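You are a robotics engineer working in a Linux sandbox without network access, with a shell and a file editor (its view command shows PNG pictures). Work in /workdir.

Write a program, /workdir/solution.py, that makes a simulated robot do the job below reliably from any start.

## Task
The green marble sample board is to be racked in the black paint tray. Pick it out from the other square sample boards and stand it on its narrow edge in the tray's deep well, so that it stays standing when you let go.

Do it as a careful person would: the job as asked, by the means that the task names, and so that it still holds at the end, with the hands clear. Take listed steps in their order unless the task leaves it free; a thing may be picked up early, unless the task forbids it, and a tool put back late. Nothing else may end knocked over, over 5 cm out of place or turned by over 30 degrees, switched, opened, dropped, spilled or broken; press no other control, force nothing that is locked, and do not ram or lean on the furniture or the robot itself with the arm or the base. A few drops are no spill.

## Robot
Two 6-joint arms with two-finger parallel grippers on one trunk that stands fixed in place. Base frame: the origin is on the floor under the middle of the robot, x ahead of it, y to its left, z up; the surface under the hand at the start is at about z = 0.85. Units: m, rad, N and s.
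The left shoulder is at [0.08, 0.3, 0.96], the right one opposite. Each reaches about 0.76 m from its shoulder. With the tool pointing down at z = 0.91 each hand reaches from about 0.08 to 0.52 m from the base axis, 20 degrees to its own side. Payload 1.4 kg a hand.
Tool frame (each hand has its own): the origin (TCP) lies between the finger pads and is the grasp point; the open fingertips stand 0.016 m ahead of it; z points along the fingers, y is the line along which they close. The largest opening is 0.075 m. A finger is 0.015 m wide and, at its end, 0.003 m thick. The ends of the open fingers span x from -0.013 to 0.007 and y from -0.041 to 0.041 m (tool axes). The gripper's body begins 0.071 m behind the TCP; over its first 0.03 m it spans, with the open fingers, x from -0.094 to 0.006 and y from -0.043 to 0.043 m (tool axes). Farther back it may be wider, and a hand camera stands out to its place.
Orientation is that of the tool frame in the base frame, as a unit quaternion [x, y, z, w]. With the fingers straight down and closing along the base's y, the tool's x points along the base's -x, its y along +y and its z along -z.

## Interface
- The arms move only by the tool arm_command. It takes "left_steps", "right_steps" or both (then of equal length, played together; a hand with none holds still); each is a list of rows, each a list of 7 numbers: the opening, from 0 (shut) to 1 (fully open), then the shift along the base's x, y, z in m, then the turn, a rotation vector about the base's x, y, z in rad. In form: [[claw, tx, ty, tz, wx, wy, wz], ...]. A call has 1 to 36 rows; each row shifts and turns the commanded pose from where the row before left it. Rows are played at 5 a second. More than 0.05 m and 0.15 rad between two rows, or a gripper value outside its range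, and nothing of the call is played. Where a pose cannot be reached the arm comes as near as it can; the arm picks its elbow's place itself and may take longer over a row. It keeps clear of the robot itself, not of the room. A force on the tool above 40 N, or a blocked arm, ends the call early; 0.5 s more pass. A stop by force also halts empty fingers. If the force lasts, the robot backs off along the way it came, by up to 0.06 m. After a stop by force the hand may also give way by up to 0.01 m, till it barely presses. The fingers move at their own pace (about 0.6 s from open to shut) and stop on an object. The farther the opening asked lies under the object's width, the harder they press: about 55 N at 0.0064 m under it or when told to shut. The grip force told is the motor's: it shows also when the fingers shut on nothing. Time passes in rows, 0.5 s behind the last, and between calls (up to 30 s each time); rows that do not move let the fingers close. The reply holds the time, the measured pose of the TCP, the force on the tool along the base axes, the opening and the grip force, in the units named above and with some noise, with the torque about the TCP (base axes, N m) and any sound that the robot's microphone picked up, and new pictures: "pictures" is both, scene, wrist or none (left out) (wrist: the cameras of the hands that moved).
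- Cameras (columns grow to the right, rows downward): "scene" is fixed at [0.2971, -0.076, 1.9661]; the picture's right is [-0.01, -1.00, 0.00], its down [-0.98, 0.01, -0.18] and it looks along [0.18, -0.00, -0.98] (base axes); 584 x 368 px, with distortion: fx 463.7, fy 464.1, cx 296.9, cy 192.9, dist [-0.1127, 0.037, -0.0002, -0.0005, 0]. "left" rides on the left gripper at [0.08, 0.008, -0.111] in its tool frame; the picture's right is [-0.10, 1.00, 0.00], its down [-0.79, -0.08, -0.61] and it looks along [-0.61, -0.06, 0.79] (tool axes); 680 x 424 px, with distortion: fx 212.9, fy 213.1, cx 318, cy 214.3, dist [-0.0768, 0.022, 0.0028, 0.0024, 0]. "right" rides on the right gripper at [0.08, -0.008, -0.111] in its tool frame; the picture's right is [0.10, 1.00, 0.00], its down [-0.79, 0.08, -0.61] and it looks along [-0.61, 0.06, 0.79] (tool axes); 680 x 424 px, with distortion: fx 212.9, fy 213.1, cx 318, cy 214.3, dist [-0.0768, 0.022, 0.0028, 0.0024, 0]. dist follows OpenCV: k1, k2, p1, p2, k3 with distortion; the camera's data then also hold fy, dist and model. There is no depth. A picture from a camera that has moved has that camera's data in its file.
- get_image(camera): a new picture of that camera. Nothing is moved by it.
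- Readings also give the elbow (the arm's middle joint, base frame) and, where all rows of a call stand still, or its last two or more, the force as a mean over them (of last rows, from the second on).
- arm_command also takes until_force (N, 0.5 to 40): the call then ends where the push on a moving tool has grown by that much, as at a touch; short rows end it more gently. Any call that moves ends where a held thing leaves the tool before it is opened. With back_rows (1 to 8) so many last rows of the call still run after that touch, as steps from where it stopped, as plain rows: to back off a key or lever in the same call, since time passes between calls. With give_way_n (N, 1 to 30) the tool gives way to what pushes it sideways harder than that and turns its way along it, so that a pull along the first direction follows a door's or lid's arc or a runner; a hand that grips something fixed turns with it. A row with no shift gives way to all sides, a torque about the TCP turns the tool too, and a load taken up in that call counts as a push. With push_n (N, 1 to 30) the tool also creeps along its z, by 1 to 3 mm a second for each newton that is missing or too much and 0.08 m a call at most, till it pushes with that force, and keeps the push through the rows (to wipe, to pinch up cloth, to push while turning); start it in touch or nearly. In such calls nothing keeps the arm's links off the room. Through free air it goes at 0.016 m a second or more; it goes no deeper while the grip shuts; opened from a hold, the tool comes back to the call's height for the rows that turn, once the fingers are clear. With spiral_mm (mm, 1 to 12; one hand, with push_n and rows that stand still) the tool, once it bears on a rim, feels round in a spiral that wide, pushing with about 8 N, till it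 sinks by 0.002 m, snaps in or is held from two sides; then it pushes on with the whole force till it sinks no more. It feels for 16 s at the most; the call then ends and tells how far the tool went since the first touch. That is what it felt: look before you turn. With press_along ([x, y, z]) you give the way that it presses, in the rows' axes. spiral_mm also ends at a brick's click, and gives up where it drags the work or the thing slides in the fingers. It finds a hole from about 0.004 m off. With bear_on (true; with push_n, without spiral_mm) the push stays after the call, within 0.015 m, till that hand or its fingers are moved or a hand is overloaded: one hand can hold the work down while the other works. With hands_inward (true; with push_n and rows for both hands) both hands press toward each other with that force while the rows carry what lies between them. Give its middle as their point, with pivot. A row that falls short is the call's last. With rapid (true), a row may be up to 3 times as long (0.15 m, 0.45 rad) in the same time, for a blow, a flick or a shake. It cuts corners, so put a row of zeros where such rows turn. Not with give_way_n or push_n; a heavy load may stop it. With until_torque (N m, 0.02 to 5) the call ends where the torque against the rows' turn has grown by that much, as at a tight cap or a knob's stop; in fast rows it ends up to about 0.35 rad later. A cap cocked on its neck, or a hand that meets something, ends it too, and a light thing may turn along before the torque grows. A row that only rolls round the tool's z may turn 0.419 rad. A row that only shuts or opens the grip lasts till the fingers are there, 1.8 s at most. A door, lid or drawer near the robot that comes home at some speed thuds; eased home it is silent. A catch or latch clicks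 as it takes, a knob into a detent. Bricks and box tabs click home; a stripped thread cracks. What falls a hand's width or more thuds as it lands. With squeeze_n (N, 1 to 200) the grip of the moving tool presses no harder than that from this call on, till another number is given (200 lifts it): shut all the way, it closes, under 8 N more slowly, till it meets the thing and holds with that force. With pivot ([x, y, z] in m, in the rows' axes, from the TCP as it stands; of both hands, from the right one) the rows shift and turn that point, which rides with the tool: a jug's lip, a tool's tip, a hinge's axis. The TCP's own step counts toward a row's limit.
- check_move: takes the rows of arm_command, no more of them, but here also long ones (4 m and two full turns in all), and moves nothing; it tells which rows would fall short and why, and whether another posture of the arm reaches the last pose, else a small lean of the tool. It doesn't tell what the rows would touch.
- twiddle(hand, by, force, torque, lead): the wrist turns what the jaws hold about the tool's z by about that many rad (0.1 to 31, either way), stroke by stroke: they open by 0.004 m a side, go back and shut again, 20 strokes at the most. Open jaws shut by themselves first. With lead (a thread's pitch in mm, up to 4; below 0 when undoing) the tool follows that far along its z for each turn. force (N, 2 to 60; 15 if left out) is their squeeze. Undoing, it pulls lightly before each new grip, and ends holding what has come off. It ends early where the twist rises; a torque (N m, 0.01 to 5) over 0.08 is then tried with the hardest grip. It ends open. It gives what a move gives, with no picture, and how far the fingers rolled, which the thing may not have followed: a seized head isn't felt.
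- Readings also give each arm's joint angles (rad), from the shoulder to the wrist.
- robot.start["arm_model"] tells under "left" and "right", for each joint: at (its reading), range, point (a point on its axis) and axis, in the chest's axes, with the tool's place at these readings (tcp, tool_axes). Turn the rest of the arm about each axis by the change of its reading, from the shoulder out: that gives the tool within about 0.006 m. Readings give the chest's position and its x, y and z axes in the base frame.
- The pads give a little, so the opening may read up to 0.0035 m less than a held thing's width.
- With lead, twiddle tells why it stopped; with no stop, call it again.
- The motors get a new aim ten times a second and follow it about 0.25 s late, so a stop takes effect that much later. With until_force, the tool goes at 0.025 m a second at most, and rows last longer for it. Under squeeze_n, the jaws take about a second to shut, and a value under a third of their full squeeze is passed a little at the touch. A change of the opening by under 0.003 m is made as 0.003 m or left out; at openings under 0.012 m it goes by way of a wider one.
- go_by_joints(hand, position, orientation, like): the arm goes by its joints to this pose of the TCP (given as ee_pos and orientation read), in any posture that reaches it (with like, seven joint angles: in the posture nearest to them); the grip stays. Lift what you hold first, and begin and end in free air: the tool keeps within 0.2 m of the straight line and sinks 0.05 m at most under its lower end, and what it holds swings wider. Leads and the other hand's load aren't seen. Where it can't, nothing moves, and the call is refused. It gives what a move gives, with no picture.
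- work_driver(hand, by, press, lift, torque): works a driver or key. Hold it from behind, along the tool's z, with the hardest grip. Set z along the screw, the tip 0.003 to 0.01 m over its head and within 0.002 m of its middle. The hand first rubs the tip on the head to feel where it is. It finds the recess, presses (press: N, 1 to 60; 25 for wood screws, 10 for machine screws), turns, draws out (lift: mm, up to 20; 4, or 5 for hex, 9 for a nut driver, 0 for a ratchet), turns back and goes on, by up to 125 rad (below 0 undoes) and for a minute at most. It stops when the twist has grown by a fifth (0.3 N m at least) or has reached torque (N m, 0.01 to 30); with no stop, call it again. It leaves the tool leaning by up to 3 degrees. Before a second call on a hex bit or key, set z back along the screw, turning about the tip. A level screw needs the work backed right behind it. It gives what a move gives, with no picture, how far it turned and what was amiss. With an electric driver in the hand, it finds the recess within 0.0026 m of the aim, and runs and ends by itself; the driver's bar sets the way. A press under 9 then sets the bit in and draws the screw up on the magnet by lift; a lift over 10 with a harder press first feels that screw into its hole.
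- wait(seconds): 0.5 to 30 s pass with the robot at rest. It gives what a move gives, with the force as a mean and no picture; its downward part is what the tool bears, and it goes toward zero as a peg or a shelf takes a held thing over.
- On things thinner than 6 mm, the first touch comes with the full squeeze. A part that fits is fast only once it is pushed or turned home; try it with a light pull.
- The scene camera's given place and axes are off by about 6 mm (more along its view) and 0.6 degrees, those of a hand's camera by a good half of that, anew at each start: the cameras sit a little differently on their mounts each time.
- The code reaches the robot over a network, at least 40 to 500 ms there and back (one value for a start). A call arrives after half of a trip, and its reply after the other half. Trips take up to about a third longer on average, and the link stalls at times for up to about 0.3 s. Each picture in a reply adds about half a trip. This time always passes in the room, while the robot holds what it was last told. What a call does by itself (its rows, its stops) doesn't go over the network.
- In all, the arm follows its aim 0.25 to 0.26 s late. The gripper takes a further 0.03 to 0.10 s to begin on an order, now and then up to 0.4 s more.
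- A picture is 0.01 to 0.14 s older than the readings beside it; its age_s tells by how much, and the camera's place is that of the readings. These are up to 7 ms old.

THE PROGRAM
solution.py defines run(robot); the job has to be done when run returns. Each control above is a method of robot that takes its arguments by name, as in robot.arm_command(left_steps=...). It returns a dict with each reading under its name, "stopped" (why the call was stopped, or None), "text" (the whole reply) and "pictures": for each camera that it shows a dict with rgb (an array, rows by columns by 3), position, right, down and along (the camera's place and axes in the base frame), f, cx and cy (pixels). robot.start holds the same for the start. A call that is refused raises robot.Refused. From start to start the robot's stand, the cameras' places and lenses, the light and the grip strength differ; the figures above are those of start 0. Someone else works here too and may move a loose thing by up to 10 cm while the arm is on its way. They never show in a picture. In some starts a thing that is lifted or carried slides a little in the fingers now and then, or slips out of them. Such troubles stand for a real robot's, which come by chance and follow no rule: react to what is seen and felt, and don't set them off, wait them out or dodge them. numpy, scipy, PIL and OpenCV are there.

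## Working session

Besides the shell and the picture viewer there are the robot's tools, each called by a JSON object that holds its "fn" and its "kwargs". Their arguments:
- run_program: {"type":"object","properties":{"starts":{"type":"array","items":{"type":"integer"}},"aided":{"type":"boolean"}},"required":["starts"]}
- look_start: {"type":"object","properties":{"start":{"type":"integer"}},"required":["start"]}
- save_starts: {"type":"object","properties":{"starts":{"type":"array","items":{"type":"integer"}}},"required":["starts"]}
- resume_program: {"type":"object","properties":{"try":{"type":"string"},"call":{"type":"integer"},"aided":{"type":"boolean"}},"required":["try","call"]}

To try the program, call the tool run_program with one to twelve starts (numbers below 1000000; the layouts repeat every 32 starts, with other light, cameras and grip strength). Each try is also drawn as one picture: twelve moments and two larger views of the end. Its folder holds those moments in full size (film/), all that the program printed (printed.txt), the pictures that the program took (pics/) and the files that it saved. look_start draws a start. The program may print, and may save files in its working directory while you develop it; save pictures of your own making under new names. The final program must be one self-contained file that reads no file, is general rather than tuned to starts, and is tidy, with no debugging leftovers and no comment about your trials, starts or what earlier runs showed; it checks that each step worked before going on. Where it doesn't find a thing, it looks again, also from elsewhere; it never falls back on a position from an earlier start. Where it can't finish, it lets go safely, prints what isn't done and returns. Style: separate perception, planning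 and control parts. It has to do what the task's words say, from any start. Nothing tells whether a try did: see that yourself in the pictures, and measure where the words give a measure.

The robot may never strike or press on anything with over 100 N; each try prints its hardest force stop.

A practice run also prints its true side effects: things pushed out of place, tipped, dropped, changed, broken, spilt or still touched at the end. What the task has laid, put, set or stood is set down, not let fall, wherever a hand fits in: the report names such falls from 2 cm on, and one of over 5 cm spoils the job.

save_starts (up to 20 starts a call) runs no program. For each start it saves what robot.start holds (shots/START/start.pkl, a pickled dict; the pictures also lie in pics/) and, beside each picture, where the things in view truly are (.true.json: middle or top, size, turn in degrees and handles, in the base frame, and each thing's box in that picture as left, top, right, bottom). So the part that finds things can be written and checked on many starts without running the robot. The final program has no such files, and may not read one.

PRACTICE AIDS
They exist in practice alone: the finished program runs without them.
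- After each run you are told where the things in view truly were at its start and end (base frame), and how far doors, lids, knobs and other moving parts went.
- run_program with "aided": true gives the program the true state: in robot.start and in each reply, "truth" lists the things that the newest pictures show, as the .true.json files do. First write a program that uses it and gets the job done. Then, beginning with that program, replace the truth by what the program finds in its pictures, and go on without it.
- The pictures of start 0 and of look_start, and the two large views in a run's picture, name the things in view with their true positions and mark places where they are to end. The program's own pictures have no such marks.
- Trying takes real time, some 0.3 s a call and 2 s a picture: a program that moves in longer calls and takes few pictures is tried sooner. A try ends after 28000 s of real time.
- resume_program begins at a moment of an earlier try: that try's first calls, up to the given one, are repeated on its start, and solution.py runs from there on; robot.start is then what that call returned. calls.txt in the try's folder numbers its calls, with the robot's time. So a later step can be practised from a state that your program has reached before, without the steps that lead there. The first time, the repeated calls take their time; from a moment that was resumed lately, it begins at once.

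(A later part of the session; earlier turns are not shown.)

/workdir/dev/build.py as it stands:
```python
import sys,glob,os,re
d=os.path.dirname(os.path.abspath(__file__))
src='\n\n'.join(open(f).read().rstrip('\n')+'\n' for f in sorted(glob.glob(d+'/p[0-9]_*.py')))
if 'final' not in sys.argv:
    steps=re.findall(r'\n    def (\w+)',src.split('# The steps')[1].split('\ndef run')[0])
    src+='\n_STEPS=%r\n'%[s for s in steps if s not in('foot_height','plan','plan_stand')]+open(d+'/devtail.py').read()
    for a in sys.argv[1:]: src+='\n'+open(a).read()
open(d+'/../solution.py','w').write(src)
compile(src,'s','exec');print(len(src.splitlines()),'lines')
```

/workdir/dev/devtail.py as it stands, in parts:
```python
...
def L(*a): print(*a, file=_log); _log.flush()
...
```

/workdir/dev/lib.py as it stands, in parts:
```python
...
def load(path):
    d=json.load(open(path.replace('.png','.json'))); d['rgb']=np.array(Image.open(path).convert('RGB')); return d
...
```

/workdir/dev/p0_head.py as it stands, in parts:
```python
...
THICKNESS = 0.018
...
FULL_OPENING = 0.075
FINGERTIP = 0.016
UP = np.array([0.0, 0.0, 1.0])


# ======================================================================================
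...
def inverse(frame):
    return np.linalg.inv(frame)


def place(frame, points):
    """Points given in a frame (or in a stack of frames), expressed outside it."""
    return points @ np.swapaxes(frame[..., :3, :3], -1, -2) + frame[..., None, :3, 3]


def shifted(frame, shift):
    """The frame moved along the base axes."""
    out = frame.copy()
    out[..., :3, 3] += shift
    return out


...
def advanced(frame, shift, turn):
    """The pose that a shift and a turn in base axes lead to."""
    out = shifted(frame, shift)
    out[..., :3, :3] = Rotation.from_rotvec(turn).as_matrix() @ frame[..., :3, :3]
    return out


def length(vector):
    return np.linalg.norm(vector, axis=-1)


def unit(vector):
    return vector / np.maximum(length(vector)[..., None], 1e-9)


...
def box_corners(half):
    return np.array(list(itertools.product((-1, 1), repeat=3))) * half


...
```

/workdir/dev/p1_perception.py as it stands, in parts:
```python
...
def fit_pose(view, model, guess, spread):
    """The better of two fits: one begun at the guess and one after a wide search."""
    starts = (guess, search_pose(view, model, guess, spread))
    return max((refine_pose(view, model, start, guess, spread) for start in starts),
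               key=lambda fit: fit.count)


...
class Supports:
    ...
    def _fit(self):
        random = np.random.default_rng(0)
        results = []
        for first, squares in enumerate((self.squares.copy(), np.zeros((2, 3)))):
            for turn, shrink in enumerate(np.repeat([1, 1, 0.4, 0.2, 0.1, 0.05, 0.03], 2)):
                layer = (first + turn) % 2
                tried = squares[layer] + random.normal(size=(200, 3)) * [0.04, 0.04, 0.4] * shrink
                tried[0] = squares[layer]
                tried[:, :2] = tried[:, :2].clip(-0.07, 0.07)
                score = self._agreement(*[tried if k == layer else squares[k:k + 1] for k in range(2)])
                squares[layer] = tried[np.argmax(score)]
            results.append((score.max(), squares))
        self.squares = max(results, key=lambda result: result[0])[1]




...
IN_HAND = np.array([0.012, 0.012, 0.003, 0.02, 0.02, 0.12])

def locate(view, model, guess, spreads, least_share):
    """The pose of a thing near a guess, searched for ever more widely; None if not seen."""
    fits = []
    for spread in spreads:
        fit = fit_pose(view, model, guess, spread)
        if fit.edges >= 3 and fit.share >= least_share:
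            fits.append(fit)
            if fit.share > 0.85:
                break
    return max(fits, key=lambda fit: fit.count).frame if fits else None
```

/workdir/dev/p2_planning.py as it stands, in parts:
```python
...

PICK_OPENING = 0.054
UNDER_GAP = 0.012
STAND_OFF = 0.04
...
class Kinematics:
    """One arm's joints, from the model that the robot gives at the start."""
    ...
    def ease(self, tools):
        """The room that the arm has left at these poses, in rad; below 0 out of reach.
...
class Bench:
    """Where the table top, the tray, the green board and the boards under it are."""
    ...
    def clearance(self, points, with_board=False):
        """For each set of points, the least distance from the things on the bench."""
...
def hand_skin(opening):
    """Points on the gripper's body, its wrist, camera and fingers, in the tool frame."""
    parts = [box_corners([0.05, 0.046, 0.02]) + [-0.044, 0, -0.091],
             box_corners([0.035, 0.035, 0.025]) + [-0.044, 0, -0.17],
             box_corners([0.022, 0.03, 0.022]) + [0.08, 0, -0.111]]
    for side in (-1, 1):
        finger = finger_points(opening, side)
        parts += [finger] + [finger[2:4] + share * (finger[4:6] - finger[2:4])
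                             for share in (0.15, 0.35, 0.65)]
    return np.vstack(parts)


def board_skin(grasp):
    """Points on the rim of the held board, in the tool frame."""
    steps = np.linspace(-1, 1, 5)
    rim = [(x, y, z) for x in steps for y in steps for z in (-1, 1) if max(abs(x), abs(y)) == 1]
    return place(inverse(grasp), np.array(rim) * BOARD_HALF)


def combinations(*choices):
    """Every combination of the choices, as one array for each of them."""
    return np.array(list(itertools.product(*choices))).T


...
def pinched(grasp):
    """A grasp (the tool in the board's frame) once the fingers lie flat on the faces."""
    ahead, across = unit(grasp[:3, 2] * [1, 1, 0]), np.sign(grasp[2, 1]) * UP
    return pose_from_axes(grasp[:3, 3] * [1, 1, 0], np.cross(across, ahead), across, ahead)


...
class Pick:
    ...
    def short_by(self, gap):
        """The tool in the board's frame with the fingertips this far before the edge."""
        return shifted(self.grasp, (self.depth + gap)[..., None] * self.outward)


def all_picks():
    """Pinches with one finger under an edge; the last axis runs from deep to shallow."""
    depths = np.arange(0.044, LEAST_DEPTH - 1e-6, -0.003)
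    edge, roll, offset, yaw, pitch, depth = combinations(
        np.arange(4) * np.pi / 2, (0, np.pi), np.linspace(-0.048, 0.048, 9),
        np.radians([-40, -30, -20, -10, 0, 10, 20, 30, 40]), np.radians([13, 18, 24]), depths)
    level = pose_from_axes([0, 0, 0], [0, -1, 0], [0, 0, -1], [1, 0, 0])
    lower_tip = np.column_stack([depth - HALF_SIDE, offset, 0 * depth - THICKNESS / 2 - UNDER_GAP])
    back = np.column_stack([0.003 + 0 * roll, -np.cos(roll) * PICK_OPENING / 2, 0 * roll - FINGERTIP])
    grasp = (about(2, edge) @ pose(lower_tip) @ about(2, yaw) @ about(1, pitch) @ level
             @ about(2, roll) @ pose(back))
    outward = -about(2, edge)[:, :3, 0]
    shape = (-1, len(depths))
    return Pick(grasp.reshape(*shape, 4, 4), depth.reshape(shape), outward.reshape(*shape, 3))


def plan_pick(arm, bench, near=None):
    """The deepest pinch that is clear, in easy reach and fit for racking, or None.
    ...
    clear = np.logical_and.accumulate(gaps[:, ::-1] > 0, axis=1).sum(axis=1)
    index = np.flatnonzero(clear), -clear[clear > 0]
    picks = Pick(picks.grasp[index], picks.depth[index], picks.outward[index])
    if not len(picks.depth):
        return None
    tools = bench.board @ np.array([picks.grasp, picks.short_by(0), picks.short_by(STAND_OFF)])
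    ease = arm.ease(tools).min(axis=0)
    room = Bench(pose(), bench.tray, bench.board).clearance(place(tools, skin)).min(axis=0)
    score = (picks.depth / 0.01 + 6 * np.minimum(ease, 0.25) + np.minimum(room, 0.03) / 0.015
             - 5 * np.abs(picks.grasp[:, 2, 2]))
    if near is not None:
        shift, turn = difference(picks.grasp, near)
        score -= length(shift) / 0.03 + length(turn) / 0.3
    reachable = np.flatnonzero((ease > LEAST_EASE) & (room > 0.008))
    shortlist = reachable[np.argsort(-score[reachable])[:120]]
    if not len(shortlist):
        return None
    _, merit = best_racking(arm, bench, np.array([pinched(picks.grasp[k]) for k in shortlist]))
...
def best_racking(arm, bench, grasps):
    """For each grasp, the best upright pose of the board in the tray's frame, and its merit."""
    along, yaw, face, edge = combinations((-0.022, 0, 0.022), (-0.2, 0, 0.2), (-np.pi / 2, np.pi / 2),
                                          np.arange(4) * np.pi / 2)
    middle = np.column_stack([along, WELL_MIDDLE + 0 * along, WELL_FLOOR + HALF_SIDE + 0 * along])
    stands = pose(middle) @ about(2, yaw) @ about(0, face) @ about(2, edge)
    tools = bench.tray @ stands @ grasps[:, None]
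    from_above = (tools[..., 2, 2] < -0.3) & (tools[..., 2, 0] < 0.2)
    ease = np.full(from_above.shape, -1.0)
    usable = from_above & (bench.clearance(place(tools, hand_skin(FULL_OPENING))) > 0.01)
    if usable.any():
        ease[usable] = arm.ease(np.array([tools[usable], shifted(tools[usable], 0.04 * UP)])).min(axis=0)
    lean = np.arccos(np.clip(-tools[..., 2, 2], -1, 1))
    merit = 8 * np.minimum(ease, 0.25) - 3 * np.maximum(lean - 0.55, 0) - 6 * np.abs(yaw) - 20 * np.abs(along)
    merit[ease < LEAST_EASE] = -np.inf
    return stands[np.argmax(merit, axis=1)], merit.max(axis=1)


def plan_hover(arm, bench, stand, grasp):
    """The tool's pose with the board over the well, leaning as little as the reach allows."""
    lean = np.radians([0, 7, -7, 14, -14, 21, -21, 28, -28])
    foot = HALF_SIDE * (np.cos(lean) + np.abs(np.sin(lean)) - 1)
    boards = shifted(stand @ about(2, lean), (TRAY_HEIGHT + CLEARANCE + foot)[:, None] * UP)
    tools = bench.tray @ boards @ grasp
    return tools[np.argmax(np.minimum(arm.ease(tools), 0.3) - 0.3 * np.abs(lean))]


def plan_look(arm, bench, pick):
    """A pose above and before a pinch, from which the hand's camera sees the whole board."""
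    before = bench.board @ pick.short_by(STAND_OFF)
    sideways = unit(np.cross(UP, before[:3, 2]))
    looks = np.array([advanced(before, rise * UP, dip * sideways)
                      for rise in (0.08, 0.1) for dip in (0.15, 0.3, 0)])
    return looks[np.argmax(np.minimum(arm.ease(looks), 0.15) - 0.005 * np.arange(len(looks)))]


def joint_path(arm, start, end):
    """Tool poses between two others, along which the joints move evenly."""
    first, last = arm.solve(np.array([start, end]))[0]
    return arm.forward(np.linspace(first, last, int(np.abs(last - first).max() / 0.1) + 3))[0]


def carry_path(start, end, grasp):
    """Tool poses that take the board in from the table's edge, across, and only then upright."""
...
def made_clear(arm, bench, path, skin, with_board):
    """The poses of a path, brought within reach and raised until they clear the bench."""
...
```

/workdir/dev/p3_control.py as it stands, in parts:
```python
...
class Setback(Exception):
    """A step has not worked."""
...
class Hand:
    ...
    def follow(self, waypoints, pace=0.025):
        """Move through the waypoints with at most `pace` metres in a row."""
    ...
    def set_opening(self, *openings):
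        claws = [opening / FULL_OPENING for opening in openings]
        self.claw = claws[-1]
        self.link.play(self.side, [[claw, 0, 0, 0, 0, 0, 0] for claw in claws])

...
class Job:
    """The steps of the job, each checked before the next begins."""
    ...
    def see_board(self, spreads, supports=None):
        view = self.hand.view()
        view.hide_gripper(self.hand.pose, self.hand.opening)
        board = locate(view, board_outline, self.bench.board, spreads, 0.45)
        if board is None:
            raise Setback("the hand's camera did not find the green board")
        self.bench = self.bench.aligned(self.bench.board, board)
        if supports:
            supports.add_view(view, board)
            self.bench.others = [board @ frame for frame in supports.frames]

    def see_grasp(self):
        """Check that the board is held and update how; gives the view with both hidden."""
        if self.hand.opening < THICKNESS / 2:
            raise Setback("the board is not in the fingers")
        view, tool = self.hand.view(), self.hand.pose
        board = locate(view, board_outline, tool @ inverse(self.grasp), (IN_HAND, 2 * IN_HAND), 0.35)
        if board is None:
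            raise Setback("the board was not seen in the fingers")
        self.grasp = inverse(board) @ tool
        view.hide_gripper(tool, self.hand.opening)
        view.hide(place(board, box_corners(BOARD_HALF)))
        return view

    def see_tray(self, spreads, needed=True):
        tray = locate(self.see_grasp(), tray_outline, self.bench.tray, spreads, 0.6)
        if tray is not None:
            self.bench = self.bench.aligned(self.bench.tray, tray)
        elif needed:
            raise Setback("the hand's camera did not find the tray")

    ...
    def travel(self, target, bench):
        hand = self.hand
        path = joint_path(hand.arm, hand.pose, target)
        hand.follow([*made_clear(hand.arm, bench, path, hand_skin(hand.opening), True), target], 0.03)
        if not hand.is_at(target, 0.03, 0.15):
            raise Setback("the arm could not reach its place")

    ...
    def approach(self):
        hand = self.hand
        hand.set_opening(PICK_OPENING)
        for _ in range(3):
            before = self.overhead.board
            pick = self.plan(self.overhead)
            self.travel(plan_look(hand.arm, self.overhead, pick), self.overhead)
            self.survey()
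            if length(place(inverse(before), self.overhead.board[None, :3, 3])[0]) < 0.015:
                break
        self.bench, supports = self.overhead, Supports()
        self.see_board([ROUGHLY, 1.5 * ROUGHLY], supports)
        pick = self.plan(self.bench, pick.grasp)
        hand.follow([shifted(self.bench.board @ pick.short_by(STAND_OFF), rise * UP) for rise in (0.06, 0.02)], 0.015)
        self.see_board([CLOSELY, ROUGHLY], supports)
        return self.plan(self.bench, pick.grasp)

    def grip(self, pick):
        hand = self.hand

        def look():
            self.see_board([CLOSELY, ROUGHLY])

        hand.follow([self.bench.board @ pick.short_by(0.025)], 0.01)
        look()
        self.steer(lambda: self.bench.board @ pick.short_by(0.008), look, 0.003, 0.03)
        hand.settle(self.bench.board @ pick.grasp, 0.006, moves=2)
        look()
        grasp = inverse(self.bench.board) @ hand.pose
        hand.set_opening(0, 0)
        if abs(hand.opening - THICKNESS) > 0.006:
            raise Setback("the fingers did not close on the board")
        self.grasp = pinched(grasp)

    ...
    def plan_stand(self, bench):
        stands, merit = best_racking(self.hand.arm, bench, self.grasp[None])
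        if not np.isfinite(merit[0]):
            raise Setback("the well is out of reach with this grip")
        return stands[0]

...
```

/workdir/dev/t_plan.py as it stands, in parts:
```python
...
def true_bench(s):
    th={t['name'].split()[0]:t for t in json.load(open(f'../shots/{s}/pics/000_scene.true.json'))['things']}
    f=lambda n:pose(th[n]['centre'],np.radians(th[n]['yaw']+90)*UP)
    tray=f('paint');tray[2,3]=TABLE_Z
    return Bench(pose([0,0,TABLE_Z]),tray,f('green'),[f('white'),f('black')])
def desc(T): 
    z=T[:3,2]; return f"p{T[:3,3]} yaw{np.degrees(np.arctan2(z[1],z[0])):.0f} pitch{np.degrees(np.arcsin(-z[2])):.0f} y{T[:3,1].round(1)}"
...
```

View /workdir/pics/a.png

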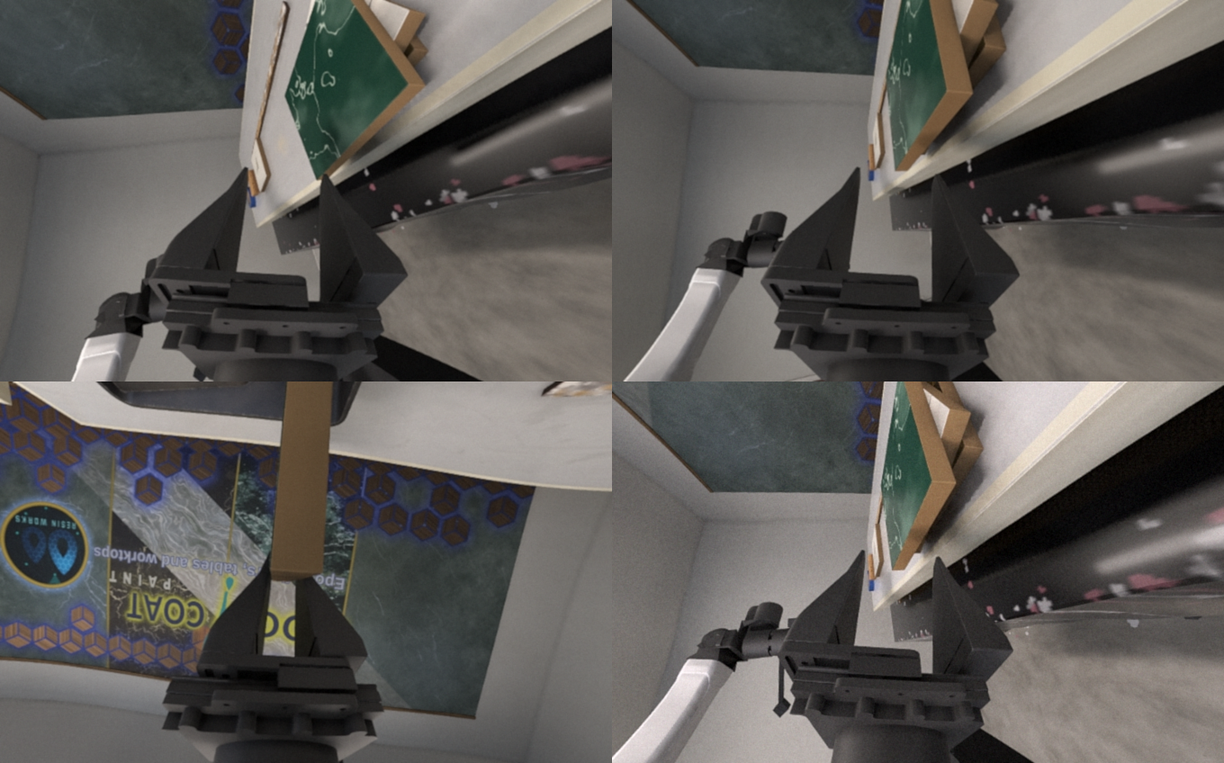

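```bash
cd /workdir/dev; python3 - <<'EOF'
s=open('p0_head.py').read()
s=s.replace("FINGERTIP = 0.016\n","FINGERTIP = 0.016\nCAMERA_PLACE = np.array([0.08, 0, -0.111])\nCAMERA_AXIS = np.array([-0.61, 0, 0.79])\n")
open('p0_head.py','w').write(s)
s=open('p1_perception.py').read()
i=s.index('def locate')
s=s[:i]+'''def locate(view, model, guess, spreads, least_count):
    """The pose of a thing near a guess, searched for ever more widely; None if not seen."""
    fits = []
    for spread in spreads:
        fit = fit_pose(view, model, guess, spread)
        if fit.edges >= 3 and fit.count >= least_count:
            fits.append(fit)
            if fit.share > 0.8:
                break
    return max(fits, key=lambda fit: fit.count).frame if fits else None
'''
s=s.replace('''                squares[layer] = tried[np.argmax(score)]''','''                score -= 300 * length(tried[:, :2]) + 300 * length(squares[1 - layer, :2])
                squares[layer] = tried[np.argmax(score)]''')
open('p1_perception.py','w').write(s)
s=open('p2_planning.py').read()
s=s.replace("np.minimum(arm.ease(tools), 0.3) - 0.3 * np.abs(lean)","np.minimum(arm.ease(tools), 0.16) - 0.1 * np.abs(lean)")
s=s.replace("+ [0.08, 0, -0.111]]","+ CAMERA_PLACE]")
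i=s.index('def plan_look');j=s.index('def joint_path')
s=s[:i]+'''def plan_look(arm, bench, pick, rise):
    """A pose this far above the way into a pinch, with the hand's camera aimed at the board."""
    before = shifted(bench.board @ pick.short_by(STAND_OFF + 0.01), rise * UP)
    swing, dip = combinations(np.linspace(-0.5, 0.5, 9), (0, 0.15, 0.3))
    looks = advanced(np.tile(before, (len(dip), 1, 1)), 0, dip[:, None] * unit(np.cross(UP, before[:3, 2])))
    looks = advanced(looks, 0, swing[:, None] * UP)
    sight = unit(place(inverse(looks), bench.board[None, :3, 3])[:, 0] - CAMERA_PLACE)
    astray = np.maximum(np.arccos(np.clip(sight @ CAMERA_AXIS, -1, 1)) - 0.25, 0)
    room = np.minimum(bench.clearance(place(looks, hand_skin(PICK_OPENING))), 0.02)
    return looks[np.argmax(4 * np.minimum(arm.ease(looks), 0.15) + 50 * room - astray - 0.1 * (np.abs(swing) + dip))]


'''+s[j:]
open('p2_planning.py','w').write(s)
s=open('p3_control.py').read()
s=s.replace("plan_look(hand.arm, self.overhead, pick)","plan_look(hand.arm, self.overhead, pick, 0.09)")
s=s.replace('''        hand.follow([shifted(self.bench.board @ pick.short_by(STAND_OFF), rise * UP) for rise in (0.06, 0.02)], 0.015)
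''','''        hand.follow([plan_look(hand.arm, self.bench, pick, rise) for rise in (0.07, 0.025)], 0.015)
''')
s=s.replace("hand.follow([self.bench.board @ pick.short_by(0.025)], 0.01)","hand.follow([shifted(self.bench.board @ pick.short_by(STAND_OFF), 0.02 * UP),\n                     self.bench.board @ pick.short_by(0.025)], 0.012)")
s=s.replace("spreads, 0.45)","spreads, 60)").replace("(IN_HAND, 2 * IN_HAND), 0.35)","(IN_HAND, 2 * IN_HAND), 40)").replace("spreads, 0.6)","spreads, 50)")
open('p3_control.py','w').write(s)
EOF
cat > x_drop.py <<'EOF'
# drop the board on purpose part way along the carry
def _dropcarry(self):
    hand=self.hand
    frac=_FRAC(self)
    level = (self.bench.board[2, 3] - self.overhead.board[2, 3]) * UP
    skin = np.vstack([hand_skin(THICKNESS), board_skin(self.grasp)])
    self.bench = Bench(shifted(self.overhead.table, level), shifted(self.overhead.tray, level), self.bench.board, self.bench.others)
    stand = self.plan_stand(self.bench); hover = plan_hover(hand.arm, self.bench, stand, self.grasp)
    path = made_clear(hand.arm, self.bench, carry_path(hand.pose, hover, self.grasp), skin, False)[:frac+1]
    for k in range(0,len(path),6): hand.follow(list(path[k:k+6]))
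    L('DROP at',frac)
    try: hand.set_opening(0.0225,0.0225,0.0225,0.0225)
    except Setback: pass
    hand.set_opening(0.075)
    self.grasp=None
    hand.follow([shifted(hand.pose,[-0.06,0,0.02])])
    self.travel(_REST[0],self.bench)
    raise Setback('dropped')
_REST=[]
_cv=Job.clear_view
def _cv2(self):
    _cv(self); _REST.append(self.hands[1].pose)
Job.clear_view=_cv2
def _FRAC(j):
    import hashlib
    return int(hashlib.md5(j.link.robot.start['pictures']['scene']['rgb'].tobytes()).hexdigest(),16)%19
Job.carry=_dropcarry
EOF
python3 - <<'EOF'
from t_plan import *
for s in (0,2,5):
    st=pickle.load(open(f'../shots/{s}/start.pkl','rb'));arm=Kinematics(st,'right');b=true_bench(s)
    p=plan_pick(arm,b)
    for r in (0.09,0.025): L=plan_look(arm,b,p,r);print('  look',desc(L),arm.ease(L).round(2))
    for d in ([0.1,0],[0.07,0.07],[0,0.1],[-0.07,0.07],[-0.1,0],[0.07,-0.07],[0,-0.1]):
        b2=Bench(b.table,shifted(b.tray,[*d,0]),b.board,b.others);p=plan_pick(arm,b2)
        if p is None: print(s,d,'none');continue
        g=pinched(p.grasp);stand,m=best_racking(arm,b2,g[None]);T=b2.tray@stand[0]@g;H=plan_hover(arm,b2,stand[0],g)
        print(s,d,desc(p.grasp)[:38],p.depth.round(3),'|',stand[0][0,3],desc(T)[23:37],arm.ease(T).round(2),'|',desc(H)[23:37],arm.ease(H).round(2))
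EOF
python3 build.py x_drop.py
```

```text
  look p[0.378 0.045 0.994] yaw1 pitch22 y[-0.4 -0.  -0.9] 0.52
  look p[0.378 0.045 0.929] yaw9 pitch13 y[-0.2 -0.  -1. ] 0.46
0 [0.1, 0] p[-0.056 -0.036  0.009] yaw50 pitch13  0.044 | -0.022  yaw0 pitch50  0.8 |  yaw0 pitch43  0.63
0 [0.07, 0.07] p[-0.056 -0.036  0.009] yaw50 pitch13  0.044 | 0.0  yaw0 pitch50  0.72 |  yaw0 pitch43  0.48
0 [0, 0.1] p[-0.05  -0.055  0.009] yaw30 pitch13  0.032 | -0.022  yaw-0 pitch60 0.53 |  yaw-0 pitch53 0.29
0 [-0.07, 0.07] p[-0.068  0.017  0.009] yaw30 pitch13  0.014 | -0.022  yaw-0 pitch60 0.5 |  yaw-0 pitch53 0.15
0 [-0.1, 0] p[-0.048 -0.054  0.009] yaw20 pitch13  0.035 | 0.0  yaw-0 pitch70 0.51 |  yaw-0 pitch63 0.28
0 [0.07, -0.07] p[-0.055 -0.038  0.009] yaw60 pitch13  0.044 | -0.022  yaw0 pitch60  0.54 |  yaw0 pitch53  0.28
0 [0, -0.1] p[-0.055 -0.038  0.009] yaw60 pitch13  0.044 | 0.0  yaw0 pitch60  0.7 |  yaw0 pitch60  0.21
  look p[0.328 0.195 0.994] yaw1 pitch22 y[-0.4 -0.  -0.9] 0.35
  look p[0.328 0.195 0.929] yaw9 pitch13 y[-0.2 -0.  -1. ] 0.37
2 [0.1, 0] p[-0.056 -0.036  0.009] yaw50 pitch13  0.044 | -0.022  yaw0 pitch50  0.69 |  yaw0 pitch43  0.46
2 [0.07, 0.07] p[-0.052 -0.04   0.009] yaw50 pitch13  0.044 | -0.022 w-0 pitch40 y[ 0.84 | w-0 pitch33 y[ 0.55
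2 [0, 0.1] p[-0.05  -0.048  0.009] yaw20 pitch13  0.035 | 0.0 w0 pitch20 y[0 0.74 | w0 pitch20 y[0 0.74
2 [-0.07, 0.07] p[-0.059 -0.012  0.009] yaw20 pitch13  0.026 | 0.0 w0 pitch20 y[0 0.65 | w0 pitch20 y[0 0.65
2 [-0.1, 0] p[-0.048 -0.054  0.009] yaw20 pitch13  0.035 | 0.0  yaw-0 pitch70 0.41 |  yaw-0 pitch56 0.31
2 [0.07, -0.07] p[-0.055 -0.038  0.009] yaw60 pitch13  0.044 | -0.022  yaw0 pitch60  0.57 |  yaw0 pitch53  0.34
2 [0, -0.1] p[-0.055 -0.038  0.009] yaw60 pitch13  0.044 | 0.0  yaw0 pitch60  0.71 |  yaw0 pitch60  0.28
  look p[0.277 0.046 0.994] yaw-1 pitch22 y[-0.4  0.  -0.9] 0.36
  look p[0.277 0.046 0.929] yaw6 pitch13 y[-0.2 -0.  -1. ] 0.29
5 [0.1, 0] p[-0.055 -0.038  0.009] yaw60 pitch13  0.044 | 0.0  yaw0 pitch60  0.66 |  yaw0 pitch53  0.47
5 [0.07, 0.07] p[-0.055 -0.038  0.009] yaw60 pitch13  0.044 | 0.0  yaw0 pitch60  0.65 |  yaw0 pitch53  0.45
5 [0, 0.1] p[-0.048 -0.054  0.009] yaw20 pitch13  0.035 | 0.0  yaw-0 pitch70 0.41 |  yaw-0 pitch63 0.15
5 [-0.07, 0.07] p[-0.06  -0.006  0.009] yaw20 pitch13  0.023 | 0.0  yaw-0 pitch70 0.43 |  yaw-0 pitch56 0.31
5 [-0.1, 0] p[-0.048 -0.054  0.009] yaw20 pitch13  0.035 | 0.0  yaw-0 pitch70 0.56 |  yaw-0 pitch70 0.17
5 [0.07, -0.07] p[-0.055 -0.038  0.009] yaw60 pitch13  0.044 | 0.0  yaw0 pitch60  0.76 |  yaw0 pitch60  0.33
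5 [0, -0.1] p[-0.055 -0.038  0.009] yaw60 pitch13  0.044 | 0.0  yaw0 pitch60  0.83 |  yaw0 pitch60  0.44
1140 lines
```

```bash
cd /workdir/dev; python3 - <<'EOF'
s=open('p2_planning.py').read()
s=s.replace("PICK_OPENING = 0.054\nUNDER_GAP = 0.012","PICK_OPENING = 0.06\nUNDER_GAP = 0.005")
s=s.replace("np.radians([13, 18, 24])","np.radians([14, 20, 26, 32])")
s=s.replace("0 * depth - THICKNESS / 2 - UNDER_GAP])","-THICKNESS / 2 - UNDER_GAP - depth * np.tan(pitch)])")
s=s.replace("box_corners([0.022, 0.03, 0.022])","box_corners([0.022, 0.025, 0.022])")
s=s.replace('''    score = (picks.depth / 0.01 + 6 * np.minimum(ease, 0.25) + np.minimum(room, 0.03) / 0.015
             - 5 * np.abs(picks.grasp[:, 2, 2]))''','''    facing = -picks.outward @ bench.board[0, :3]
    score = (picks.depth / 0.008 + 6 * np.minimum(ease, 0.25) + np.minimum(room, 0.025) / 0.02
             + 1.5 * facing - 5 * np.abs(picks.grasp[:, 2, 2]))''')
s=s.replace("3 * np.maximum(lean - 0.55, 0)","5 * np.maximum(lean - 0.6, 0)").replace("[:120]","[:200]")
open('p2_planning.py','w').write(s)
EOF
cat > t_plan3.py <<'EOF'
from t_plan import *
for s in (0,2,5):
    st=pickle.load(open(f'../shots/{s}/start.pkl','rb'));arm=Kinematics(st,'right');b=true_bench(s)
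    for d in ([0,0],[0.1,0],[0.07,0.07],[0,0.1],[-0.06,0.07],[0.07,-0.07]):
        b2=Bench(b.table,shifted(b.tray,[*d,0]),b.board,b.others);t0=time.time();p=plan_pick(arm,b2)
        if p is None: print(s,d,'none');continue
        g=pinched(p.grasp);stand,m=best_racking(arm,b2,g[None]);T=b2.tray@stand[0]@g;H=plan_hover(arm,b2,stand[0],g)
        f=lambda T:desc(T).split('] ')[1].split(' y[')[0]
        print(s,d,desc(p.grasp)[:44],p.depth.round(3),'|',stand[0][0,3],f(T),arm.ease(T).round(2),'|',f(H),arm.ease(H).round(2),round(time.time()-t0,1))
EOF
python3 t_plan3.py; python3 build.py x_drop.py
```

```text
0 [0, 0] p[-0.049 -0.055  0.011] yaw30 pitch14 y[-0.2 0.032 | 0.0 yaw-0 pitch60 0.61 | yaw-0 pitch53 0.41 1.6
0 [0.1, 0] p[-0.047 -0.056  0.011] yaw40 pitch14 y[-0.2 0.032 | -0.022 yaw-0 pitch50 0.74 | yaw-0 pitch43 0.55 1.5
0 [0.07, 0.07] p[-0.047 -0.056  0.011] yaw40 pitch14 y[-0.2 0.032 | -0.022 yaw-0 pitch50 0.75 | yaw-0 pitch43 0.57 1.4
0 [0, 0.1] p[-0.049 -0.055  0.011] yaw30 pitch14 y[-0.2 0.032 | -0.022 yaw-0 pitch60 0.54 | yaw-0 pitch53 0.29 1.6
0 [-0.06, 0.07] p[-0.039 -0.001 -0.   ] yaw30 pitch32 y[-0.5 0.032 | 0.0 yaw-0 pitch60 0.59 | yaw-0 pitch53 0.32 1.4
0 [0.07, -0.07] p[-0.047 -0.056  0.011] yaw40 pitch14 y[-0.2 0.032 | 0.0 yaw-0 pitch50 0.82 | yaw-0 pitch43 0.66 1.6
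2 [0, 0] p[-0.049 -0.055  0.011] yaw30 pitch14 y[-0.2 0.032 | 0.0 yaw-0 pitch60 0.5 | yaw-0 pitch53 0.23 1.4
2 [0.1, 0] p[-0.047 -0.056  0.011] yaw40 pitch14 y[-0.2 0.032 | -0.022 yaw-0 pitch50 0.63 | yaw-0 pitch43 0.19 1.4
2 [0.07, 0.07] p[-0.051 -0.051  0.011] yaw40 pitch14 y[0.2  0.032 | 0.0 yaw0 pitch40 0.78 | yaw0 pitch33 0.39 1.5
2 [0, 0.1] p[-0.052 -0.05   0.011] yaw30 pitch14 y[0.2  0.032 | 0.0 yaw0 pitch30 0.84 | yaw0 pitch30 0.81 1.3
2 [-0.06, 0.07] p[-0.039 -0.013 -0.   ] yaw30 pitch32 y[-0.5 0.032 | -0.022 yaw-0 pitch60 0.44 | yaw-0 pitch46 0.35 1.0
2 [0.07, -0.07] p[-0.049 -0.055  0.011] yaw30 pitch14 y[-0.2 0.032 | -0.022 yaw-0 pitch60 0.51 | yaw-0 pitch53 0.25 1.5
5 [0, 0] p[-0.047 -0.054  0.01 ] yaw20 pitch14 y[-0.2 0.035 | 0.0 yaw-0 pitch70 0.51 | yaw-0 pitch63 0.29 1.3
5 [0.1, 0] p[-0.049 -0.055  0.011] yaw30 pitch14 y[-0.2 0.032 | 0.0 yaw-0 pitch60 0.61 | yaw-0 pitch53 0.41 1.5
5 [0.07, 0.07] p[-0.049 -0.055  0.011] yaw30 pitch14 y[-0.2 0.032 | 0.0 yaw-0 pitch60 0.61 | yaw-0 pitch53 0.39 1.4
5 [0, 0.1] p[-0.047 -0.054  0.01 ] yaw20 pitch14 y[-0.2 0.035 | 0.0 yaw-0 pitch70 0.42 | yaw-0 pitch63 0.15 1.4
5 [-0.06, 0.07] p[-0.059 -0.006  0.013] yaw20 pitch14 y[-0.2 0.023 | 0.0 yaw-0 pitch70 0.42 | yaw-0 pitch56 0.31 1.3
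5 [0.07, -0.07] p[-0.047 -0.054  0.01 ] yaw20 pitch14 y[-0.2 0.035 | 0.0 yaw-0 pitch70 0.41 | yaw-0 pitch63 0.16 1.5
1141 lines
```

{"fn": "run_program", "kwargs": {"starts": [53,54,55,56,57,58,64,65,66,67,68,69], "aided": true}}

```text
start 53: the program ran to its end; ended at 53 s after 30 calls; force stops 0; side effects: none; picture: runs/014_start53/film.png
truly, at the start (base frame, m): green marble sample middle [0.41, 0.1, 0.895], turned -90.0 degrees; paint tray middle [0.504, -0.301, 0.882], turned -90.0 degrees; white marble sample middle [0.44, 0.1, 0.877], turned -75.0 degrees; black marble sample middle [0.45, 0.1, 0.859], turned -90.0 degrees; long stirring stick middle [0.67, 0.4, 0.854], turned -90.0 degrees; rough sample board middle [0.58, 0.59, 0.859], turned -90.0 degrees
truly, at the end (base frame, m): green marble sample middle [0.528, -0.051, 0.878], turned -111.0 degrees; paint tray middle [0.504, -0.306, 0.882], turned -91.0 degrees; rough sample board middle [0.58, 0.59, 0.859], turned -90.0 degrees; white marble sample middle [0.44, 0.1, 0.877], turned -75.0 degrees; black marble sample middle [0.45, 0.1, 0.859], turned -90.0 degrees; long stirring stick middle [0.67, 0.4, 0.854], turned -90.0 degrees
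Not done: dropped

start 54: the program ran to its end; ended at 20 s after 10 calls; force stops 0; side effects: none; picture: runs/014_start54/film.png
truly, at the start (base frame, m): green marble sample middle [0.41, 0.15, 0.895], turned -90.0 degrees; paint tray middle [0.5, -0.25, 0.882], turned -90.0 degrees; white marble sample middle [0.44, 0.15, 0.877], turned -75.0 degrees; black marble sample middle [0.45, 0.15, 0.859], turned -90.0 degrees; long stirring stick middle [0.67, 0.45, 0.854], turned -90.0 degrees; rough sample board middle [0.58, 0.64, 0.859], turned -90.0 degrees
truly, at the end (base frame, m): green marble sample middle [0.41, 0.15, 0.895], turned -90.0 degrees; paint tray middle [0.5, -0.25, 0.882], turned -90.0 degrees; white marble sample middle [0.44, 0.15, 0.877], turned -75.0 degrees; black marble sample middle [0.45, 0.15, 0.859], turned -90.0 degrees; rough sample board middle [0.58, 0.64, 0.859], turned -90.0 degrees; long stirring stick middle [0.67, 0.45, 0.854], turned -90.0 degrees
Not done: no edge of the green board can be gripped

start 55: the program ran to its end; ended at 35 s after 24 calls; force stops 0; side effects: sample green is still touched; picture: runs/014_start55/film.png
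truly, at the start (base frame, m): green marble sample middle [0.46, 0.1, 0.895], turned -90.0 degrees; paint tray middle [0.55, -0.3, 0.882], turned -90.0 degrees; white marble sample middle [0.49, 0.1, 0.877], turned -75.0 degrees; black marble sample middle [0.5, 0.1, 0.859], turned -90.0 degrees; long stirring stick middle [0.72, 0.4, 0.854], turned -90.0 degrees; rough sample board middle [0.63, 0.59, 0.859], turned -90.0 degrees
truly, at the end (base frame, m): green marble sample middle [0.465, 0.104, 0.925], turned -88.0 degrees; paint tray middle [0.614, -0.359, 0.882], turned -90.0 degrees; white marble sample middle [0.49, 0.1, 0.877], turned -75.0 degrees; black marble sample middle [0.5, 0.1, 0.859], turned -90.0 degrees; rough sample board middle [0.63, 0.59, 0.859], turned -90.0 degrees
Not done: the well is out of reach with this grip

start 56: the program ran to its end; ended at 50 s after 33 calls; force stops 0; side effects: none; picture: runs/014_start56/film.png
truly, at the start (base frame, m): green marble sample middle [0.41, 0.1, 0.895], turned -90.0 degrees; paint tray middle [0.5, -0.3, 0.882], turned -90.0 degrees; white marble sample middle [0.44, 0.1, 0.877], turned -75.0 degrees; black marble sample middle [0.45, 0.1, 0.859], turned -90.0 degrees; long stirring stick middle [0.67, 0.4, 0.854], turned -90.0 degrees; rough sample board middle [0.58, 0.59, 0.859], turned -90.0 degrees
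truly, at the end (base frame, m): green marble sample middle [0.501, -0.184, 0.929], turned 178.0 degrees; paint tray middle [0.502, -0.298, 0.882], turned -91.0 degrees; rough sample board middle [0.58, 0.59, 0.859], turned -90.0 degrees; white marble sample middle [0.444, 0.101, 0.877], turned -73.0 degrees; black marble sample middle [0.45, 0.1, 0.859], turned -90.0 degrees; long stirring stick middle [0.67, 0.4, 0.854], turned -90.0 degrees
Not done: dropped

start 57: the program ran to its end; ended at 46 s after 30 calls; force stops 0; side effects: none; picture: runs/014_start57/film.png
truly, at the start (base frame, m): green marble sample middle [0.41, 0.15, 0.895], turned -90.0 degrees; paint tray middle [0.5, -0.25, 0.882], turned -90.0 degrees; white marble sample middle [0.44, 0.15, 0.877], turned -75.0 degrees; black marble sample middle [0.45, 0.15, 0.859], turned -90.0 degrees; long stirring stick middle [0.67, 0.45, 0.854], turned -90.0 degrees; rough sample board middle [0.58, 0.64, 0.859], turned -90.0 degrees
truly, at the end (base frame, m): green marble sample middle [0.44, 0.111, 0.895], turned -55.0 degrees; paint tray middle [0.459, -0.306, 0.882], turned -90.0 degrees; white marble sample middle [0.441, 0.15, 0.877], turned -75.0 degrees; black marble sample middle [0.45, 0.15, 0.859], turned -90.0 degrees; rough sample board middle [0.58, 0.64, 0.859], turned -90.0 degrees; long stirring stick middle [0.67, 0.45, 0.854], turned -90.0 degrees
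Not done: dropped

start 58: the program ran to its end; ended at 51 s after 34 calls; force stops 0; side effects: paint tray was pushed out of place; picture: runs/014_start58/film.png
truly, at the start (base frame, m): green marble sample middle [0.41, 0.1, 0.895], turned -90.0 degrees; paint tray middle [0.5, -0.3, 0.882], turned -90.0 degrees; white marble sample middle [0.44, 0.1, 0.877], turned -75.0 degrees; black marble sample middle [0.45, 0.1, 0.859], turned -90.0 degrees; long stirring stick middle [0.67, 0.4, 0.854], turned -90.0 degrees; rough sample board middle [0.58, 0.59, 0.859], turned -90.0 degrees
truly, at the end (base frame, m): green marble sample middle [0.508, -0.116, 0.859], turned -95.0 degrees; paint tray middle [0.492, -0.395, 0.882], turned -95.0 degrees; rough sample board middle [0.58, 0.59, 0.859], turned -90.0 degrees; white marble sample middle [0.441, 0.1, 0.877], turned -74.0 degrees; black marble sample middle [0.45, 0.1, 0.859], turned -90.0 degrees; long stirring stick middle [0.67, 0.4, 0.854], turned -90.0 degrees
Not done: dropped

start 64: the program ran to its end; ended at 62 s after 31 calls; force stops 0; side effects: none; picture: runs/014_start64/film.png
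truly, at the start (base frame, m): green marble sample middle [0.51, 0.1, 0.895], turned -90.0 degrees; paint tray middle [0.6, -0.3, 0.882], turned -90.0 degrees; white marble sample middle [0.54, 0.1, 0.877], turned -75.0 degrees; black marble sample middle [0.55, 0.1, 0.859], turned -90.0 degrees; long stirring stick middle [0.77, 0.4, 0.854], turned -90.0 degrees; rough sample board middle [0.68, 0.59, 0.859], turned -90.0 degrees
truly, at the end (base frame, m): green marble sample middle [0.645, -0.254, 0.881], turned 171.0 degrees; paint tray middle [0.608, -0.3, 0.882], turned -92.0 degrees; white marble sample middle [0.542, 0.1, 0.877], turned -74.0 degrees; black marble sample middle [0.55, 0.1, 0.859], turned -90.0 degrees
Not done: dropped

start 65: the program ran to its end; ended at 51 s after 32 calls; force stops 0; side effects: none; picture: runs/014_start65/film.png
truly, at the start (base frame, m): green marble sample middle [0.41, 0.2, 0.895], turned -90.0 degrees; paint tray middle [0.5, -0.2, 0.882], turned -90.0 degrees; white marble sample middle [0.44, 0.2, 0.877], turned -75.0 degrees; black marble sample middle [0.45, 0.2, 0.859], turned -90.0 degrees; long stirring stick middle [0.67, 0.5, 0.854], turned -90.0 degrees; rough sample board middle [0.58, 0.69, 0.859], turned -90.0 degrees
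truly, at the end (base frame, m): green marble sample middle [0.511, -0.16, 0.879], turned 170.0 degrees; paint tray middle [0.507, -0.217, 0.882], turned -90.0 degrees; white marble sample middle [0.443, 0.201, 0.877], turned -74.0 degrees; black marble sample middle [0.45, 0.2, 0.859], turned -90.0 degrees; long stirring stick middle [0.67, 0.5, 0.854], turned -90.0 degrees; rough sample board middle [0.58, 0.69, 0.859], turned -90.0 degrees
Not done: dropped

start 66: the program ran to its end; ended at 58 s after 29 calls; force stops 0; side effects: none; picture: runs/014_start66/film.png
truly, at the start (base frame, m): green marble sample middle [0.46, 0.25, 0.895], turned -90.0 degrees; paint tray middle [0.55, -0.15, 0.882], turned -90.0 degrees; white marble sample middle [0.49, 0.25, 0.877], turned -75.0 degrees; black marble sample middle [0.5, 0.25, 0.859], turned -90.0 degrees
truly, at the end (base frame, m): green marble sample middle [0.51, 0.148, 0.885], turned -73.0 degrees; paint tray middle [0.495, -0.205, 0.882], turned -90.0 degrees; white marble sample middle [0.49, 0.25, 0.877], turned -75.0 degrees; black marble sample middle [0.5, 0.25, 0.859], turned -90.0 degrees
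Not done: dropped

start 67: the program ran to its end; ended at 49 s after 29 calls; force stops 0; side effects: none; picture: runs/014_start67/film.png
truly, at the start (base frame, m): green marble sample middle [0.46, 0.15, 0.895], turned -90.0 degrees; paint tray middle [0.55, -0.25, 0.882], turned -90.0 degrees; white marble sample middle [0.49, 0.15, 0.877], turned -75.0 degrees; black marble sample middle [0.5, 0.15, 0.859], turned -90.0 degrees; long stirring stick middle [0.72, 0.45, 0.854], turned -90.0 degrees; rough sample board middle [0.63, 0.64, 0.859], turned -90.0 degrees
truly, at the end (base frame, m): green marble sample middle [0.591, 0.04, 0.882], turned 73.0 degrees; paint tray middle [0.48, -0.324, 0.882], turned -91.0 degrees; white marble sample middle [0.49, 0.15, 0.877], turned -75.0 degrees; black marble sample middle [0.5, 0.15, 0.859], turned -90.0 degrees; rough sample board middle [0.63, 0.64, 0.859], turned -90.0 degrees
Not done: dropped

start 68: the program ran to its end; ended at 51 s after 30 calls; force stops 0; side effects: none; picture: runs/014_start68/film.png
truly, at the start (base frame, m): green marble sample middle [0.46, 0.1, 0.895], turned -90.0 degrees; paint tray middle [0.55, -0.3, 0.882], turned -90.0 degrees; white marble sample middle [0.49, 0.1, 0.877], turned -75.0 degrees; black marble sample middle [0.5, 0.1, 0.859], turned -90.0 degrees; long stirring stick middle [0.72, 0.4, 0.854], turned -90.0 degrees; rough sample board middle [0.63, 0.59, 0.859], turned -90.0 degrees
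truly, at the end (base frame, m): green marble sample middle [0.537, -0.126, 0.896], turned -179.0 degrees; paint tray middle [0.567, -0.229, 0.882], turned -89.0 degrees; white marble sample middle [0.49, 0.1, 0.877], turned -75.0 degrees; black marble sample middle [0.5, 0.1, 0.859], turned -90.0 degrees; rough sample board middle [0.63, 0.59, 0.859], turned -90.0 degrees
Not done: dropped

start 69: the program ran to its end; ended at 50 s after 30 calls; force stops 0; side effects: none; picture: runs/014_start69/film.png
truly, at the start (base frame, m): green marble sample middle [0.41, 0.1, 0.895], turned -90.0 degrees; paint tray middle [0.5, -0.3, 0.882], turned -90.0 degrees; white marble sample middle [0.44, 0.1, 0.877], turned -75.0 degrees; black marble sample middle [0.45, 0.1, 0.859], turned -90.0 degrees; long stirring stick middle [0.67, 0.4, 0.854], turned -90.0 degrees; rough sample board middle [0.58, 0.59, 0.859], turned -90.0 degrees
truly, at the end (base frame, m): green marble sample middle [0.465, -0.261, 0.896], turned -178.0 degrees; paint tray middle [0.465, -0.365, 0.882], turned -88.0 degrees; white marble sample middle [0.443, 0.101, 0.877], turned -74.0 degrees; rough sample board middle [0.58, 0.59, 0.859], turned -90.0 degrees; black marble sample middle [0.45, 0.1, 0.859], turned -90.0 degrees; long stirring stick middle [0.67, 0.4, 0.854], turned -90.0 degrees
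Not done: dropped
```

```bash
cd /workdir; for d in runs/014_*; do echo $d $(grep DROP $d/log.txt) $(grep "T green" $d/log.txt | tail -1) $(grep "sup \[" $d/log.txt | tail -1 | sed 's/.*sup//; s/  */ /g'); done; python3 - <<'EOF'
import glob,re
from PIL import Image,ImageDraw
ims=[]
for d in glob.glob('runs/014_*'):
    m=re.search(r'DROP at (\d+)',open(d+'/log.txt').read())
    im=Image.open(sorted(glob.glob(d+'/pics/*scene.png'))[-1]).convert('RGB').crop((100,40,500,290));ImageDraw.Draw(im).text((3,3),f"{d[9:]} drop {m and m.group(1)}",fill=(255,0,0));ims.append((int(m.group(1)) if m else -1,d,im))
ims.sort();W=Image.new('RGB',(1600,750))
for j,(_,_,im) in enumerate(ims): W.paste(im,(j%4*400,j//4*250))
W.save('pics/a.png')
EOF
```

```text
runs/014_start53 DROP at 6 T green [0.528, -0.051, 0.878] -111.0 10 [0.85, 0.906] ['[ 29 -1 -18]r[-0. 0. 15.1]', '[ 42 -1 -36]r[-0. -0. 0.6]']
runs/014_start54 T green [0.41, 0.15, 0.895] -90.0 0 [0.886, 0.904] ['[-56 1 -18]r[ 0. -0. -2.1]', '[-52 5 -36]r[ 0. -0. -7.3]']
runs/014_start55 T green [0.465, 0.104, 0.925] -88.0 19 [0.886, 0.964] ['[ 28 -1 -18]r[-0. 0. 15.]', '[ 39 0 -36]r[-0. 0. 0.4]']
runs/014_start56 DROP at 18 T green [0.501, -0.184, 0.929] 178.0 90 [0.854, 1.004] ['[ 31 -1 -18]r[-0. -0. 14.6]', '[ 40 1 -36]r[-0. -0. 0.1]']
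runs/014_start57 DROP at 0 T green [0.44, 0.111, 0.895] -55.0 0 [0.886, 0.904] ['[ 29 -2 -18]r[ 0. -0. 14.]', '[ 42 2 -36]r[ 0. -0. 0.8]']
runs/014_start58 DROP at 8 T green [0.508, -0.116, 0.859] -95.0 0 [0.85, 0.868] ['[ 29 -2 -18]r[-0. 0. 13.8]', '[ 43 3 -36]r[-0. 0. 0.3]']
runs/014_start64 DROP at 18 T green [0.645, -0.254, 0.881] 171.0 168 [0.854, 0.908] ['[ 28 -1 -18]r[ 0. -0. 16.]', '[ 42 0 -36]r[0. 0. 1.2]']
runs/014_start65 DROP at 16 T green [0.511, -0.16, 0.879] 170.0 169 [0.854, 0.905] ['[ 28 -2 -18]r[ 0. -0. 14.7]', '[ 39 0 -36]r[ 0. -0. 1.]']
runs/014_start66 DROP at 2 T green [0.51, 0.148, 0.885] -73.0 20 [0.85, 0.92] ['[ 30 -3 -18]r[ 0. -0. 13.2]', '[ 44 3 -36]r[ 0. -0. 0.4]']
runs/014_start67 DROP at 9 T green [0.591, 0.04, 0.882] 73.0 167 [0.85, 0.914] ['[ 29 -1 -18]r[ 0. -0. 13.8]', '[ 41 0 -36]r[ 0. -0. -0.2]']
runs/014_start68 DROP at 13 T green [0.537, -0.126, 0.896] -179.0 27 [0.854, 0.938] ['[ 30 -2 -18]r[ 0. -0. 12.8]', '[ 40 3 -36]r[ 0. -0. 0.2]']
runs/014_start69 DROP at 11 T green [0.465, -0.261, 0.896] -178.0 27 [0.854, 0.938] ['[ 30 -2 -18]r[-0. 0. 13.]', '[ 42 3 -36]r[0. 0. 0.6]']
```

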